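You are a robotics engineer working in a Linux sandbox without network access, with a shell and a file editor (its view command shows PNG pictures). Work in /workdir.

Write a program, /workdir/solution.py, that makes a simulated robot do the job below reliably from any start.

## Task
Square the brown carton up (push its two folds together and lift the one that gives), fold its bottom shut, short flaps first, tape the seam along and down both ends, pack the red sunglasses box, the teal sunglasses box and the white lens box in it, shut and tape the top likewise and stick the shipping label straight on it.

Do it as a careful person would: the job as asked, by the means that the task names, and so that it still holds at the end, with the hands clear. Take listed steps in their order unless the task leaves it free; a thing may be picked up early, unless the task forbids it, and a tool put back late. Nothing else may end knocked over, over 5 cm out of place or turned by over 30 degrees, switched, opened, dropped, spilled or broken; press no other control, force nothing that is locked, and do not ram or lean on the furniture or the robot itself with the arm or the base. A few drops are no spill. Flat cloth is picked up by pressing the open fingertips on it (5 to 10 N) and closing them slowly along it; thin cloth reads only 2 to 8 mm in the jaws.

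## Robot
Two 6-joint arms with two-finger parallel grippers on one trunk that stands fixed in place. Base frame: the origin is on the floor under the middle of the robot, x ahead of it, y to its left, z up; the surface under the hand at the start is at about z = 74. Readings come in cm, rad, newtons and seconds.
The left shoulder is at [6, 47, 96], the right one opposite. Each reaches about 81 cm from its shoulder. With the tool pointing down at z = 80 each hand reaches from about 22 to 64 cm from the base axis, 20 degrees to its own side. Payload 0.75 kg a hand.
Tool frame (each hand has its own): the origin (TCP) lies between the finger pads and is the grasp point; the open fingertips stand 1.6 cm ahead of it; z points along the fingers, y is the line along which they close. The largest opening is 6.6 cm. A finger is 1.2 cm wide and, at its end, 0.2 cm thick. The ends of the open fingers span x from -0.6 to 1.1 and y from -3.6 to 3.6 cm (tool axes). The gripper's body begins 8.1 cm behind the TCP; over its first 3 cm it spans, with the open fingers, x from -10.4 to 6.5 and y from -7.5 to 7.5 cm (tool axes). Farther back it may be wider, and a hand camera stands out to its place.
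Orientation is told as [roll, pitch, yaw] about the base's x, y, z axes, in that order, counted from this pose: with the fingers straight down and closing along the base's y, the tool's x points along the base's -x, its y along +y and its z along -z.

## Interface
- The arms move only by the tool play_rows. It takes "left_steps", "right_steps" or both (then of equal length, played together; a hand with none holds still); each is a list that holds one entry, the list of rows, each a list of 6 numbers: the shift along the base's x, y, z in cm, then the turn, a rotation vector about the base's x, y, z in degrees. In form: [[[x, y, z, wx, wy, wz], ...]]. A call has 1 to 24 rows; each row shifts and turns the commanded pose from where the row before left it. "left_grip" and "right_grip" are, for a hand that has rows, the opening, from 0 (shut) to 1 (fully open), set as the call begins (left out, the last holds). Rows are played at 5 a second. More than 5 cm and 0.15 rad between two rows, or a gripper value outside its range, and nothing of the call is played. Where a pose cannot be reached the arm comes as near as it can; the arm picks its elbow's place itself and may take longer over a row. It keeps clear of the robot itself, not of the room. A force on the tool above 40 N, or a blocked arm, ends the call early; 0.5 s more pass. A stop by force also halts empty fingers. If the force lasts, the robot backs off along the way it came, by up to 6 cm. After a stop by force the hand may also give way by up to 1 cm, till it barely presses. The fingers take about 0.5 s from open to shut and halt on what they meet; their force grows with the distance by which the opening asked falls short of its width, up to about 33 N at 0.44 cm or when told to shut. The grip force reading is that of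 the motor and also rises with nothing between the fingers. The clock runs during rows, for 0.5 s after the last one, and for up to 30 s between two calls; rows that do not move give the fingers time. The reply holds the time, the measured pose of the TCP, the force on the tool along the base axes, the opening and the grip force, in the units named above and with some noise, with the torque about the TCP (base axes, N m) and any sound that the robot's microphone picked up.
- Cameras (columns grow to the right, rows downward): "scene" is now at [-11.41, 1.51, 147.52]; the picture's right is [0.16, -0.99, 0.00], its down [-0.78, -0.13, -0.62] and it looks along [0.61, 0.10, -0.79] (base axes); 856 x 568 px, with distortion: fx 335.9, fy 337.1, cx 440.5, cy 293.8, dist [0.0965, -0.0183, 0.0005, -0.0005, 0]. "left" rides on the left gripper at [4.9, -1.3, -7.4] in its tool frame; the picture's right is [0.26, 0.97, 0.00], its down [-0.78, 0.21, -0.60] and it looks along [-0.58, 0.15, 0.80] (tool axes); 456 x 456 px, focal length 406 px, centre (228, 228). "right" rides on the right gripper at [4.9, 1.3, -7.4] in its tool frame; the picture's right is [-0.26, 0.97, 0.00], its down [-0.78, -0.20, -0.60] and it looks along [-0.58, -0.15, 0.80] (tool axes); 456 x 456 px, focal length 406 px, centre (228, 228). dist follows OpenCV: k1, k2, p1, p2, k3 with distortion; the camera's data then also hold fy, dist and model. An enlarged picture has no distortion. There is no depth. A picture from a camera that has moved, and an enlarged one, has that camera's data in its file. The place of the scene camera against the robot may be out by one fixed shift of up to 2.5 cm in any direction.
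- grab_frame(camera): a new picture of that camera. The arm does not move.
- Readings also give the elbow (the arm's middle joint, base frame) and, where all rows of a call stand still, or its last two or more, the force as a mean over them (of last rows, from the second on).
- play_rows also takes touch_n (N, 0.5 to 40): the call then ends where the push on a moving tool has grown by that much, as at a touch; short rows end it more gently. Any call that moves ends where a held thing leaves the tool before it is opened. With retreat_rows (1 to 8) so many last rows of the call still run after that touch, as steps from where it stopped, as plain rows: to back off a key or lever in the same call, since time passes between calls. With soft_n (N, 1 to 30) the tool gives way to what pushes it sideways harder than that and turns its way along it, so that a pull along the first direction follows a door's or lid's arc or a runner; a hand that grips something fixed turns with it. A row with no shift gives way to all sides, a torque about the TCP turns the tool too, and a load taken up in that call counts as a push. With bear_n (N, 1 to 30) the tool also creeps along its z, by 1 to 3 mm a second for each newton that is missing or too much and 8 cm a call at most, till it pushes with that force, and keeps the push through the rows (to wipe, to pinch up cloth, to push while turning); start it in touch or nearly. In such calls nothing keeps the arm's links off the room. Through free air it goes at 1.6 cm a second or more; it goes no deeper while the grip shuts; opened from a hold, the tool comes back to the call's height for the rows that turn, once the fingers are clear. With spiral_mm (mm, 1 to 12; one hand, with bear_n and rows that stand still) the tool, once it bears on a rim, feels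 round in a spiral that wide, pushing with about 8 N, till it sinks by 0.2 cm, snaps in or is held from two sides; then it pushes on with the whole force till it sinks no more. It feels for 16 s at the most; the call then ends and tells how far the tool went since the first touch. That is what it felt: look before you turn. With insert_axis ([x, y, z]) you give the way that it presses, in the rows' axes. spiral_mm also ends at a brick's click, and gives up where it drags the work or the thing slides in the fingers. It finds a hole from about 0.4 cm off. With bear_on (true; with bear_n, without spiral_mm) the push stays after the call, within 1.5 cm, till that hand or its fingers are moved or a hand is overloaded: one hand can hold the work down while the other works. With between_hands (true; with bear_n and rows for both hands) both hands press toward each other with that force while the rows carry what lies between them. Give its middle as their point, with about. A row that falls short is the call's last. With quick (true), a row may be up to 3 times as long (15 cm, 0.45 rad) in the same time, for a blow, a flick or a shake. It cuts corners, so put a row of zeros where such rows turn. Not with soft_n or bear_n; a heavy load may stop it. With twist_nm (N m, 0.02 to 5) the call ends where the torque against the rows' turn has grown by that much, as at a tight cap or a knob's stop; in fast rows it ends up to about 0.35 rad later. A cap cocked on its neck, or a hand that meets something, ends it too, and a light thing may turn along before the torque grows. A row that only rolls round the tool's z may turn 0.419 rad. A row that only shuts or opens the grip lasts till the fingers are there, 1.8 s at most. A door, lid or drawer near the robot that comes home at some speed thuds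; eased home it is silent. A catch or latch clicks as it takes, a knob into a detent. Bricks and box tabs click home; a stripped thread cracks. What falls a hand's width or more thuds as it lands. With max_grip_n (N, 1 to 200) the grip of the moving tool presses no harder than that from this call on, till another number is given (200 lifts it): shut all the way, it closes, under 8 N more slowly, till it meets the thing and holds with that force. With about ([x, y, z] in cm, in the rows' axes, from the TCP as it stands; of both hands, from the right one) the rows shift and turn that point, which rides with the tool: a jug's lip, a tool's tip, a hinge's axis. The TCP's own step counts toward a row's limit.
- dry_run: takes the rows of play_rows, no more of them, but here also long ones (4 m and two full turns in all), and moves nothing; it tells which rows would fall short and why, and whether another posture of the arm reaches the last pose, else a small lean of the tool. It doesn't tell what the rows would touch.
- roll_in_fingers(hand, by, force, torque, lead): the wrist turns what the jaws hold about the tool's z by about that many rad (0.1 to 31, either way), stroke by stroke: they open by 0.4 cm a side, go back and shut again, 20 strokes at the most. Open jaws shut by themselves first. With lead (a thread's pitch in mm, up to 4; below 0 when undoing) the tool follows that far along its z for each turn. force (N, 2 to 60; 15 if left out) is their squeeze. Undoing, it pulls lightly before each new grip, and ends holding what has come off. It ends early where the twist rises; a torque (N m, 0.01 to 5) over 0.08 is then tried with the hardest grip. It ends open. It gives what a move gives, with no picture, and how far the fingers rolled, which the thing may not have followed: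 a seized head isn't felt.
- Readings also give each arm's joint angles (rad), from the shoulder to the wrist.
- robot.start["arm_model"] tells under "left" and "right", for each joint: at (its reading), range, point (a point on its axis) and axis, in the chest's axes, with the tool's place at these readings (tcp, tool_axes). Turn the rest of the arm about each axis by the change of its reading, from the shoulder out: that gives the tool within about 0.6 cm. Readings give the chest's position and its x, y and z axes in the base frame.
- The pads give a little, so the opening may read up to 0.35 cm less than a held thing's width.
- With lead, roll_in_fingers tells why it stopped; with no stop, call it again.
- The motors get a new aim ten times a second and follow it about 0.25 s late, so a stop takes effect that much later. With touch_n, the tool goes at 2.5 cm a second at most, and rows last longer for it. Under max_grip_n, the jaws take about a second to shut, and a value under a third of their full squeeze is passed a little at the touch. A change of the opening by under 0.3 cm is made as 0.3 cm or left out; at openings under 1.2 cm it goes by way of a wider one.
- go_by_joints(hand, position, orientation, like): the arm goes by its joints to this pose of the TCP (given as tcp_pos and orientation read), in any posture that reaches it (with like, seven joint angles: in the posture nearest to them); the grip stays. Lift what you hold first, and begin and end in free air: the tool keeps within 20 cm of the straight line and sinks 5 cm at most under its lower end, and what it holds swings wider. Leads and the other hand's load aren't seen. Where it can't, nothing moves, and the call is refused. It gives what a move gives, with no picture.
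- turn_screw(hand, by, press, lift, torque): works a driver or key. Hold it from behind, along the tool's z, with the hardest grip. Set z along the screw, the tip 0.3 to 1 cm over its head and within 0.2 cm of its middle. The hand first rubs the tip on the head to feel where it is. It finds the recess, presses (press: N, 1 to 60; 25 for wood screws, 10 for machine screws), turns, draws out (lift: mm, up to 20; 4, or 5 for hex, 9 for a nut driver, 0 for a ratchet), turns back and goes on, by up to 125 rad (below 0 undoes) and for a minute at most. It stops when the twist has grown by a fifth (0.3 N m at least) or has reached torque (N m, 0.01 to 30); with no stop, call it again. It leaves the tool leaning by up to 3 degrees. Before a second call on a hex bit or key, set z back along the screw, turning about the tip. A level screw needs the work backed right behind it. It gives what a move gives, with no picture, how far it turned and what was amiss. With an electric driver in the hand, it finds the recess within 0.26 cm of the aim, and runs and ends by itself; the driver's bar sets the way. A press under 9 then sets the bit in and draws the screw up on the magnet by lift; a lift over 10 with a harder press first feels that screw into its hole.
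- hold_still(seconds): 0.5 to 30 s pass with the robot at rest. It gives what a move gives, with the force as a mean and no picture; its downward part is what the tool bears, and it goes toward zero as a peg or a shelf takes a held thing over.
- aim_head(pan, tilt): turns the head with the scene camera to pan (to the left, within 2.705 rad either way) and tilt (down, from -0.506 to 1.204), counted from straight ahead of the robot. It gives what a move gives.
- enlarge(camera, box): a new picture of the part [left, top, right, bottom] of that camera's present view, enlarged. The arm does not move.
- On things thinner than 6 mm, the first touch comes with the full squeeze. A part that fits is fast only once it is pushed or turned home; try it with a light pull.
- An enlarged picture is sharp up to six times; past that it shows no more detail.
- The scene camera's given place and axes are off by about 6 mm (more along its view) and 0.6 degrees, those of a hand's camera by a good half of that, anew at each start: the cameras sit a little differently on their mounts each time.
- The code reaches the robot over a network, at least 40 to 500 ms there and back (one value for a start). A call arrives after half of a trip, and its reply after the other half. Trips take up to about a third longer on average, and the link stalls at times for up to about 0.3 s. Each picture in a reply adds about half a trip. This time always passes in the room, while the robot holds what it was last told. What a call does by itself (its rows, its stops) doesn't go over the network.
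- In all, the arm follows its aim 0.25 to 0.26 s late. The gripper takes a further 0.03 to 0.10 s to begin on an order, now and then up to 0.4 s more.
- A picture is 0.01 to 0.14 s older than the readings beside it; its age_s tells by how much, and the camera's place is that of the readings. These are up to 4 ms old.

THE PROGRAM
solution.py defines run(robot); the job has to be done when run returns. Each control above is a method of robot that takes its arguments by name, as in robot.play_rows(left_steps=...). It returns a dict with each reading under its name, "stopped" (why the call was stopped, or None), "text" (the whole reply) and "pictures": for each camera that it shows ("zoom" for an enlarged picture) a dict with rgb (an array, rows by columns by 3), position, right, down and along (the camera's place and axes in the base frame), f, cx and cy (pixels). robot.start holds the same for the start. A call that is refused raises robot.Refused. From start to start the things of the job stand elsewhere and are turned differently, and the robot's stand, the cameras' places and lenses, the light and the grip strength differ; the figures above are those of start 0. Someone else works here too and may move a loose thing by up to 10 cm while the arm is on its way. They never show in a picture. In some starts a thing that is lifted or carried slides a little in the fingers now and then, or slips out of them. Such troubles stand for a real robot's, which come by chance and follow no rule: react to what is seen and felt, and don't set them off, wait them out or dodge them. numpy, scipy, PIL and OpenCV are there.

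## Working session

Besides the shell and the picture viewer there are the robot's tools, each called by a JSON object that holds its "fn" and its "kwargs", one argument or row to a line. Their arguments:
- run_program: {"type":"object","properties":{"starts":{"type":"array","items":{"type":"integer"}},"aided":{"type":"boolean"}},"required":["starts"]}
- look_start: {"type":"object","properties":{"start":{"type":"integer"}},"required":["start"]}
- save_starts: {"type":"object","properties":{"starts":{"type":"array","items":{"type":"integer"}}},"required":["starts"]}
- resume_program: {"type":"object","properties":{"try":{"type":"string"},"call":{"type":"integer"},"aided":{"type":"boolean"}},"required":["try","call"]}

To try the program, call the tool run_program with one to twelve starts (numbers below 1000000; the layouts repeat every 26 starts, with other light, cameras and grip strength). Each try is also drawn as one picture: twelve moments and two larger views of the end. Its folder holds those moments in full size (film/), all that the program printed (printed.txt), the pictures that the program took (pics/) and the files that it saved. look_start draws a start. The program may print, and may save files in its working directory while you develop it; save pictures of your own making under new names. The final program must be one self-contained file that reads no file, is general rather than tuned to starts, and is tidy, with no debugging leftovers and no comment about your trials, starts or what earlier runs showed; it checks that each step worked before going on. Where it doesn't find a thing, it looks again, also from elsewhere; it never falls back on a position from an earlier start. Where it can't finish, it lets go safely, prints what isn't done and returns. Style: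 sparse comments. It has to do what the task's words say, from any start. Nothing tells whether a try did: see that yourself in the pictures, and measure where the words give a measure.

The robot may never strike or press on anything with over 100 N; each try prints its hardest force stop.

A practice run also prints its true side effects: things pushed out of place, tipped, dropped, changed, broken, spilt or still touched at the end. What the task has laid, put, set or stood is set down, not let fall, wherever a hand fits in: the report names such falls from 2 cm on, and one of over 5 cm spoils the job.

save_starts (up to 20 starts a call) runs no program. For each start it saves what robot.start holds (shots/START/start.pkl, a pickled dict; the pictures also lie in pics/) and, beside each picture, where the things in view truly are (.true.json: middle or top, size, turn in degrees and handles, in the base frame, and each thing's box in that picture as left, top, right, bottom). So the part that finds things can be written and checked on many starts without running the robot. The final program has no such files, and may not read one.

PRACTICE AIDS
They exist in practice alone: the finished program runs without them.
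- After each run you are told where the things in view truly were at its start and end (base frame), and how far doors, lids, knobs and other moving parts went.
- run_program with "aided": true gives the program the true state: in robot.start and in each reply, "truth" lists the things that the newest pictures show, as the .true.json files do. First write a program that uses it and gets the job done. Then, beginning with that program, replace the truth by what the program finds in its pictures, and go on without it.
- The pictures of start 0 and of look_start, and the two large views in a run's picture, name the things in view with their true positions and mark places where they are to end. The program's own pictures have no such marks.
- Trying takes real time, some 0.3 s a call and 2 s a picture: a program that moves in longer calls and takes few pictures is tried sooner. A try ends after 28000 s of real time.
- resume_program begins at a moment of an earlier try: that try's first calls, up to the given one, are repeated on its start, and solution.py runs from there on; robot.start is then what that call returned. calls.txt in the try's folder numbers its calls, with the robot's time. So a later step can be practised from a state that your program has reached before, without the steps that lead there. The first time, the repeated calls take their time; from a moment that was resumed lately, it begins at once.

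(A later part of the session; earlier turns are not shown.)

```bash
cd /workdir && wc -l src/*.py && ls runs | tail -15
```

```text
   478 src/10_core.py
   249 src/20_things.py
   261 src/30_sight.py
   290 src/40_eye.py
   651 src/50_job.py
   211 src/60_tape.py
    72 src/70_label.py
   265 src/80_run.py
   139 src/base.py
  2616 total
102_start6
102_start8
102_start9
103_start13
103_start14
103_start15
103_start16
103_start17
103_start18
103_start19
103_start20
103_start21
103_start22
103_start23
103_start24
```

```bash
cd /workdir && cat src/80_run.py && cat nt.sh lg.sh b.sh
```

```text
    # ------------------------------------------------------------ the steps: each looks, does what is missing and tells when all is done

    def showings(self, side, view):
        """Varied poses in which the shut fingertips stand out against the table, in an order that is quick to go through."""
        dice, found = np.random.default_rng(0), []
        blocks = self.around() + [block((50, 0, TABLE), np.eye(3), (70, 200, 19))]
        dark = ndimage.maximum_filter(blur(view.colour("black"), 1), int(7 * view.pixels_per_cm(vec(40, 0, TABLE))))
        for _ in range(4000):
            p = dice.uniform((24, -60, 86), (50, 25, 102))
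            ray, z = unit(p - view.origin), leaning(dice.uniform(-180, 180), dice.uniform(10, 90))[:, 2]
            behind = view.on_plane(view.project(p), TABLE)
            if abs(z @ ray) > cos(45) or view.at(dark, p) > 0.7 or behind[0] > self.near + 46 or not 4 < self.edge - behind[1] < 116:
                continue
            for pose in (tip(p, tool(z, k * np.cross(z, ray))) for k in (1, -1)):
                balls, q = arm_balls(side, *pose)[6:], postures(side, *pose)[0][0]
                d = balls[:, :3] - p
                hiding = (d @ ray < 0) & (np.linalg.norm(np.cross(d, ray), axis=1) < balls[:, 3] + 2.5)
                if not hiding.any() and margin(side, [pose], q)[0] > 20 and merit(side, [pose], blocks, floor=1.5) > 1.5:
                    found.append((q[3], pose))
                    break
            if len(found) == 14:
                break
        return [pose for _, pose in sorted(found, key=lambda f: f[0])], blocks

    def calibrate(self):
        rig = self.rig
        rig.state = rig.robot.aim_head(pan=0.0, tilt=0.9)
        self.rest()
        self.near, self.edge = self.eye.table()
        view = self.eye.scene()
        for side in SIDES:
            poses, blocks = self.showings(side, view)
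            for pose in poses:
                try:
                    rig.travel(side, [pose], blocks, 0)
                except NoWay:
                    continue
                self.eye.fingertips(side)
            self.rest(side)
        if min(sum(s[0] == side for s in self.eye.sightings) for side in SIDES) < 5:
            raise Trouble("the fingertips aren't to be seen")
        self.eye.calibrate()
        self.near, self.edge = self.eye.table()
        return True

    def feel_table(self, side, about):
        """Touches a free place on the table, which tells how far along the camera's view the fingertips truly are."""
        rig, things, options = self.rig, self.around(), []
        for x, y in product(np.arange(max(self.near + 5, 26), 56, 3), np.arange(self.edge - 5, self.edge - 116, -3)):
            p = vec(x, y, TABLE)
            room = min(distance(p + EZ, b) for b in things)
            for roll in (0, 90, 180, 270) if room > 3.5 else ():
                R = leaning(azimuth(p - SHOULDER[side]), 10, roll)
                options.append((norm(level(p - about, 0)) / 15 + max(0, 6 - room) / 2, [tip(p + 10 * EZ, R), tip(p, R)]))
        path = self.plan(side, options, things)
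        self.enter(side, path, 0)
        rig.move({side: shifted(path[1], 3.5 * EZ)}, speed=8)
        p = rig.touch(side, -6.5 * EZ)
        note("table", side, p)
        if p is not None and abs(p[2] - TABLE) < 2.5:
            self.eye.calibrate(side)
        rig.nudge(side, 8 * EZ)
        self.rest(side)

    def look(self):
        self.rest()
        mishaps = [Carton.lying(PLACE, -90, 90 if self.taped else 20, self.taped > 0), self.station(ON_BOTTOM if self.taped else ON_FLAPS)]
        self.carton = self.eye.carton(self.carton or Carton.lying(PLACE, -90, 2), self.seen + mishaps[:1 + len(self.seen)])
        self.seen = [self.carton]
        return self.carton

    def off(self, goal):
        K = self.carton
        return norm(level(K.middle - goal.middle, 0)) + abs(wrap(K.yaw - goal.yaw, 180)) / 4

    def toward(self, goal, share):
        K = self.carton
        return Carton(K.middle + share * (goal.middle - K.middle), heading(K.yaw + share * wrap(goal.yaw - K.yaw, 180)))

    def move_tube(self, goal):
        self.done.append("square")
        first_of(self.square, [(self.toward(goal, share),) for share in (1, 0.88, 0.7, 0.4, 0)])

    def prepare(self):
        self.look()
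        self.find_gun()
        self.find_label()
        self.find_boxes()
        if "feel" not in self.done:
            self.done.append("feel")
            self.feel_table("left", np.mean([self.items[name].centre for name in BOXES], axis=0))
            return self.feel_table("right", self.items["gun"].at(-10, 6, 0))
        elsewhere, goal = self.flat_spot()
        if self.make_room(goal):
            return False
        if not elsewhere or self.done.count("drag") > 3:
            return True
        self.done.append("drag")
        self.shift_flat(goal)

    def stand(self):
        K = self.look()
        if K.up[2] > 0.5:
            return True
        if K.corner < 65:
            self.open_up()
            self.carton = K = self.eye.carton(self.carton)
        if K.corner >= 26 - 5 * min(3, self.done.count("open")):
            self.stand_up([Carton(vec(max(38, self.near + 13), y, ON_FLAPS), heading(yaw), corner=45) for y, yaw in ((-5, -62), (-7, -50), (-2, -76), (-5, -76))])

    def shut(self):
        K = self.look()
        goal, cramped, self.cramped = self.station(K.middle[2]), self.cramped, False
        short, long = ([K.flaps[kind, k] for k in (-1, 1)] for kind in ("short", "long"))
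        if K.lies:
            self.turn_over() if self.taped else self.stand()
        elif max(short) < 20 and (abs(K.corner - 90) > 4 or self.off(goal) > 3.5 - 2 * cramped and self.done.count("square") < 4):
            self.move_tube(goal)
        elif self.off(goal) > 7 - 5 * cramped:
            self.shift(goal)
        elif min(short) < 22:
            self.fold()
        elif min(short) < 66 and max(long) < 25 and self.done.count("tuck") < 2:
            self.tuck(134 if K.middle[2] == ON_FLAPS else 127)
        elif min(long) < 25 and "press" not in self.done:
            self.bend_long([k for k in (-1, 1) if K.flaps["long", k] < 25], max(long) < 25)
        elif self.done.count("press") < 1 + (min(long) < 42):
            self.press_long()
        else:
            return True

    def tape(self):
        K = self.look()
        stroke, cramped, self.cramped = Stroke(self.eye, K), self.cramped, False
        found, goal = self.tape_seen(stroke), self.station(K.middle[2])
        if found.all() or found[:12].all() and self.done.count("stroke") >= 5:
            self.undone += ["tape down both ends"] * (not found.all())
            self.taped += 1
            return True
        if self.done[-1:] == ["stroke"] and found.sum() > 6:
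            self.bare += (not found[14:].all(), not found[12:14].all())
            self.done.append("check")
        if K.sealed and found[:12].sum() < 4:
            K.flaps = dict(zip(FLAPS, (86.0, 86.0, 55.0, 55.0)))
            return False
        if self.off(goal) > 2 and (cramped or K.middle[0] < self.near + 9.5 or roomiest("right", stroke.path())[0] < 10):
            return self.shift(goal)
        self.rest()
        self.find_gun()
        try:
            self.take_gun()
        except NoPlan:
            return self.fetch_gun()
        self.lay_tape(stroke)
        self.done.append("stroke")
        self.return_gun()

    def tidy(self):
        self.look()
        try:
            return not self.gun_astray() or self.done.count("fetch") > 3 or self.fetch_gun()
        except NoPlan:
            self.undone.append("put the tape gun back")
            return True

    def turn_over(self):
        K, P = self.look(), self.packing_place
        if K.middle[2] == ON_BOTTOM:
            return True
        if K.middle[2] == ON_FLAPS:
            return first_of(self.tip_over, [(vec(max(40, self.near + 11) + x, y, 0), yaw) for x, y, yaw in ((0, -15, -45), (0, -15, -54), (-2, -16, K.yaw))])
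        W = self.station(ON_BOTTOM)
        self.stand_up([Carton(P.middle + t * (W.middle - P.middle), heading(P.yaw + t * wrap(W.yaw - P.yaw, 180))) for t in (0, 0.3, 0.6, 1)])

    def fill(self):
        K = self.look()
        if set(BOXES) - set(self.items):
            self.packed |= self.eye.inside(self.peek("left", K.middle, far=28), K) - set(self.items)
            self.rest()
        missing = [name for name in BOXES if name not in self.packed]
        if not missing:
            return True
        if self.off(self.packing_place) > 3 and self.done[-2:] != ["square"] * 2:
            return self.move_tube(self.packing_place)
        try:
            self.find_boxes(missing)
        except Trouble:
            hidden = self.lowered - self.packed - set(self.items)
            if not hidden:
                raise
            self.packed |= hidden
            return False
        self.done.append("pack")
        try:
            self.pack(missing[0], LANES[missing[0]])
        except NoPlan:
            self.park(missing[0], self.work_zones())

    def stick(self):
        K = self.look()
        label = self.eye.label_on(K)
        if label:
            self.rub_label(label)
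            return True
        self.find_label()
        goal = self.label_place(-1)
        self.lay_label(goal, self.take_label(self.label, goal))

    def let_go(self):
        """Puts back what the hands hold and takes them away."""
        rig = self.rig
        for side in SIDES:
            with suppress(Trouble, rig.robot.Refused):
                if len(rig.load[side]) and 1 < rig.gap(side) < OPEN - 0.5:
                    rig.nudge(side, 8 * EZ, speed=5)
                    self.put_back(side)
            with suppress(Trouble):
                rig.grip(side, max(3.0, min(OPEN, rig.gap(side) + 2)))
            rig.load[side] = NO_LOAD
        self.rest()

    def put_back(self, side):
        if self.source[side] is None:
            return self.return_gun()
        self.enter(side, [shifted(self.source[side], 7 * EZ), self.source[side]])
        self.set_down(side, self.source[side])
        self.rig.nudge(side, 8 * EZ)

    def persist(self, step, rounds):
        troubles = 0
        for _ in range(rounds):
            try:
                mark(self, step.__name__)
                if step():
                    return self.done.clear()
            except (Trouble, self.rig.robot.Refused) as trouble:
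                print("%s: %s" % (step.__name__, trouble))
                note("TROUBLE", self.rig.robot.n, trouble)
                troubles, self.cramped = troubles + 1, isinstance(trouble, NoWay)
                if troubles > 6:
                    raise
                with suppress(Trouble):
                    self.let_go()
        raise Trouble("it doesn't come right")

    def steps(self):
        return [("find the hands in the camera's view", self.calibrate, 2), ("make room for the work", self.prepare, 16), ("square the carton up", self.stand, 8),
                ("fold the bottom shut", self.shut, 14), ("tape the bottom", self.tape, 14), ("put the tape gun back", self.tidy, 8),
                ("turn the carton over", self.turn_over, 6), ("pack the boxes", self.fill, 14),
                ("fold the top shut", self.shut, 14), ("tape the top", self.tape, 14), ("put the tape gun back", self.tidy, 8),
                ("stick the label on", self.stick, 6)]

    def work(self):
        """Does the steps in their order, and gives what isn't done."""
        steps = self.steps()
        for i, (what, step, rounds) in enumerate(steps):
            try:
                self.persist(step, rounds)
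            except (Trouble, self.rig.robot.Refused) as trouble:
                self.undone += ["%s (%s)" % (what, trouble)] + [later[0] for later in steps[i + 1:]]
                break
        with suppress(Trouble, self.rig.robot.Refused):
            self.let_go()
        return self.undone
#!/bin/bash
# nt.sh run [from-call]
cd /workdir; for d in $(ls -d runs/$1 2>/dev/null || ls -d runs/$1*); do echo "== $d"; awk -v n=${2:-0} '/MARK/{on=($3>=n)} on||n==0' $d/notes.txt | grep -v -E "^ *(gun|sheet|box |calibrated|\[|show|moved|carton [0-9]|wide|reach|set down)" | sed 's/  */ /g; s/\[ /[/g; s/\. / /g; s/\.\]/]/g; s/ \]/]/g' | cut -c1-${W:-170} | awk '/MARK/{m=$3; next} {print (m?"@" m:"") $0; m=""}'; done
#!/bin/bash
# lg.sh from to [run]   (call numbers)
cd /workdir; d=${3:+$(ls -d runs/$3 2>/dev/null || ls -d runs/$3*|tail -1)}; d=${d:-$(ls -d runs/*|tail -1)}
awk -v a=$1 -v b=$2 '/^[0-9]/{n=$1} n>=a&&n<=b' $d/log.txt | sed 's/  */ /g; s/\[ /[/g; s/\. / /g; s/\.\]/]/g; s/ \]/]/g; s/play_ //; s/STOP stopped in row \([0-9]*\) ([a-z]* hand): the force on the tool changed.*/TOUCH/; s/; the commanded pose.*//' | tr -d "'" | cut -c1-${W:-150}
#!/bin/bash
# b.sh [-r run mark] files...
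cd /workdir
if [ "$1" = "-r" ]; then f=$(ls -d runs/$2*|tail -1)/mark_$3.pkl; shift 3; fi
cat src/[0-9]*.py $@ > solution.py
if [ -n "$f" ]; then echo "STATE = '$(base64 -w0 $f)'" >> solution.py; python3 -c "import pickle;print('resume','$f'.split('/')[1],pickle.load(open('$f','rb'))['n'])"; fi
python3 -m py_compile solution.py
```

```bash
cd /workdir && cat src/70_label.py && W=150 ./nt.sh 103_start23 | tail -22 && W=150 ./nt.sh 103_start13 | tail -12
```

```text
    # ------------------------------------------------------------ the label

    def label_place(self, k):
        """On one of the long top flaps, along the seam."""
        K = self.carton
        goal = Item(K.top, K.yaw + 180 * (cos(K.yaw - SEAM) > 0), LABEL)
        goal.centre = K.top + 4.0 * k * goal.axes[:, 1]
        return goal

    def pressing(self, goal, others=None):
        options = []
        for lean, aside, q in product((10, 20, 30, 40), range(-30, 31, 15), (1, -1)):
            R = tool(-cos(lean) * EZ - sin(lean) * goal.axes[:, 0] + sin(aside) * goal.axes[:, 1], q * goal.axes[:, 1])
            options.append((abs(lean - 20) / 60 + abs(aside) / 20, [tip(goal.at(x, 0, z), R) for x, z in ((4, 7), (2.5, 0), (-4.5, 0))]))
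        return self.plan("right", options, self.around("carton"), 4.0, others)

    def take_label(self, label, goal):
        """Pinches the label's free end and draws it off the feeder. Gives the hand's turn against the label."""
        rig = self.rig
        label = self.eye.sheet(self.peek("left", label.centre, far=26), label.centre, label.yaw) or label
        grip, way = level(label.at(-4.3, 0, 0), LABEL_HEIGHT), label.axes[:, 0]
        options = []
        for aside, q, dip in product((0, -15, 15, -30, 30), (1, -1), (18, 25)):
            hold = tool(heading(aside), q * EZ)
            R = label.axes @ turn(EY, dip) @ hold
            path = [tip(grip - back * way + up * EZ, R) for back, up in ((5, 8), (4, 0), (0, 0), (4, 3), (8, 10))]
            path += [tip(goal.at(-4.4, 0, z), goal.axes @ turn(EY, 30) @ hold) for z in (14, 0)]
            options.append((abs(aside) / 30 + dip / 50, path, hold, (aside, q, dip)))
        path, hold, _ = self.plan("left", options, self.around("carton"), 3.0)
        self.enter("left", path, 3.5)
        rig.move({"left": path[1]}, speed=6)
        rig.settle("left", path[1][0])
        rig.nudge("left", 4 * way, speed=4)
        rig.settle("left", path[2][0])
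        rig.grip("left", 0, max_grip_n=200)
        self.eye.show("pinched", grip, 9)
        rig.move({"left": path[3:5]}, speed=3)
        return hold

    def lay_label(self, goal, hold):
        """Lets the label's far end down first, and holds that while the finger comes off the glue."""
        rig, way = self.rig, goal.axes[:, 0]

        def held(droop):
            return tip(goal.at(5.6 - 10 * cos(droop), 0, 10 * sin(droop)), goal.axes @ turn(EY, 30) @ hold)

        press = self.pressing(goal, [arm_balls("left", *held(8), 3.0)] * 2 + [arm_balls("left", *REST["left"])])
        self.approach({"left": [shifted(held(45), 6 * EZ), held(5)]}, None)
        rig.move({"left": shifted(held(45), 2.5 * EZ)}, speed=4)
        rig.settle("left", held(45)[0] + 2.5 * EZ)
        lag = level(rig.aim["left"][0] - held(45)[0], 0)
        rig.move({"left": [shifted(held(t), lag) for t in (45, 32, 20, 10)]}, speed=2.5)
        self.enter("right", press, 4.0)
        rig.move({"right": shifted(press[1], 2 * EZ)}, speed=5)
        rig.touch("right", -4 * EZ)
        rig.nudge("right", -1.6 * EZ, speed=3)
        self.eye.show("pressed", goal.centre, 10)
        rig.grip("left", 1.5)
        rig.nudge("left", -4.5 * way, speed=2)
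        self.eye.show("left", goal.centre, 10)
        rig.nudge("left", -3 * way + 6 * EZ, speed=6)
        rig.nudge("right", 7 * EZ, speed=6)

    def rub_label(self, label):
        rig, press = self.rig, self.pressing(label)
        self.approach({"right": press}, 4.0)
        rig.move({"right": tip(label.at(4.5, 0, 2), press[1][1])}, speed=6)
        rig.touch("right", -4 * EZ)
        depth = rig.tip("right")[2] - label.centre[2] - 1.5
        rig.move({"right": [tip(label.at(x, 0, depth + z), press[1][1]) for x in np.linspace(4.5, -4.5, 5) for z in (3.5, 0, 0, 3.5)]}, speed=4)
        rig.nudge("right", 5 * EZ)
 plan left 2.0 
 plan left 2.0 
 plan left 2.0 
 TROUBLE 1214 the label isn't to be seen
@1218 LOOK 1221 z79 [37.4 -13.2 -39.4 90 90 90 90 90] | truth None None {}
 plan left 2.0 
 plan left 2.0 
 plan left 2.0 
 plan left 2.0 
 TROUBLE 1231 the label isn't to be seen
@1235 LOOK 1238 z79 [37.4 -13.2 -39.3 90 90 90 90 90] | truth None None {}
 plan left 2.0 
 plan left 2.0 
 plan left 2.0 
 plan left 2.0 
 TROUBLE 1248 the label isn't to be seen
@1252 LOOK 1255 z79 [37.4 -13.2 -39.4 90 90 90 90 90] | truth None None {}
 plan left 2.0 
 plan left 2.0 
 plan left 2.0 
 plan left 2.0 
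 TROUBLE 1265 the label isn't to be seen
 tape [1 1 1 1 1 1 1 1 1 1 1 1 1 1 1 1]
@1002 LOOK 1006 z79 [36.7 -14.6 -35.8 90 90 90 90 90] | truth None None {}
@1008 LOOK 1011 z79 [36.7 -14.6 -35.6 90 90 90 90 90] | truth None None {}
 plan left 2.0 
 plan left 0.21 (-15, 1, 25)
 TROUBLE 1022 stopped in row 2 (left hand): the force on the tool passed its limit at 45 N (the readings are from after the stop); the commanded pose 
@1030 LOOK 1033 z79 [37.4 -15.6 -36.3 90 90 90 90 90] | truth None None {}
 plan left 2.0 
 plan left 0.04 (-15, 1, 18)
 plan right 2.0 
@1066 LOOK 1071 z79 [38.3 -19 -28.2 90 90 90 90 90] | truth None None {}
 plan right 2.0 
```

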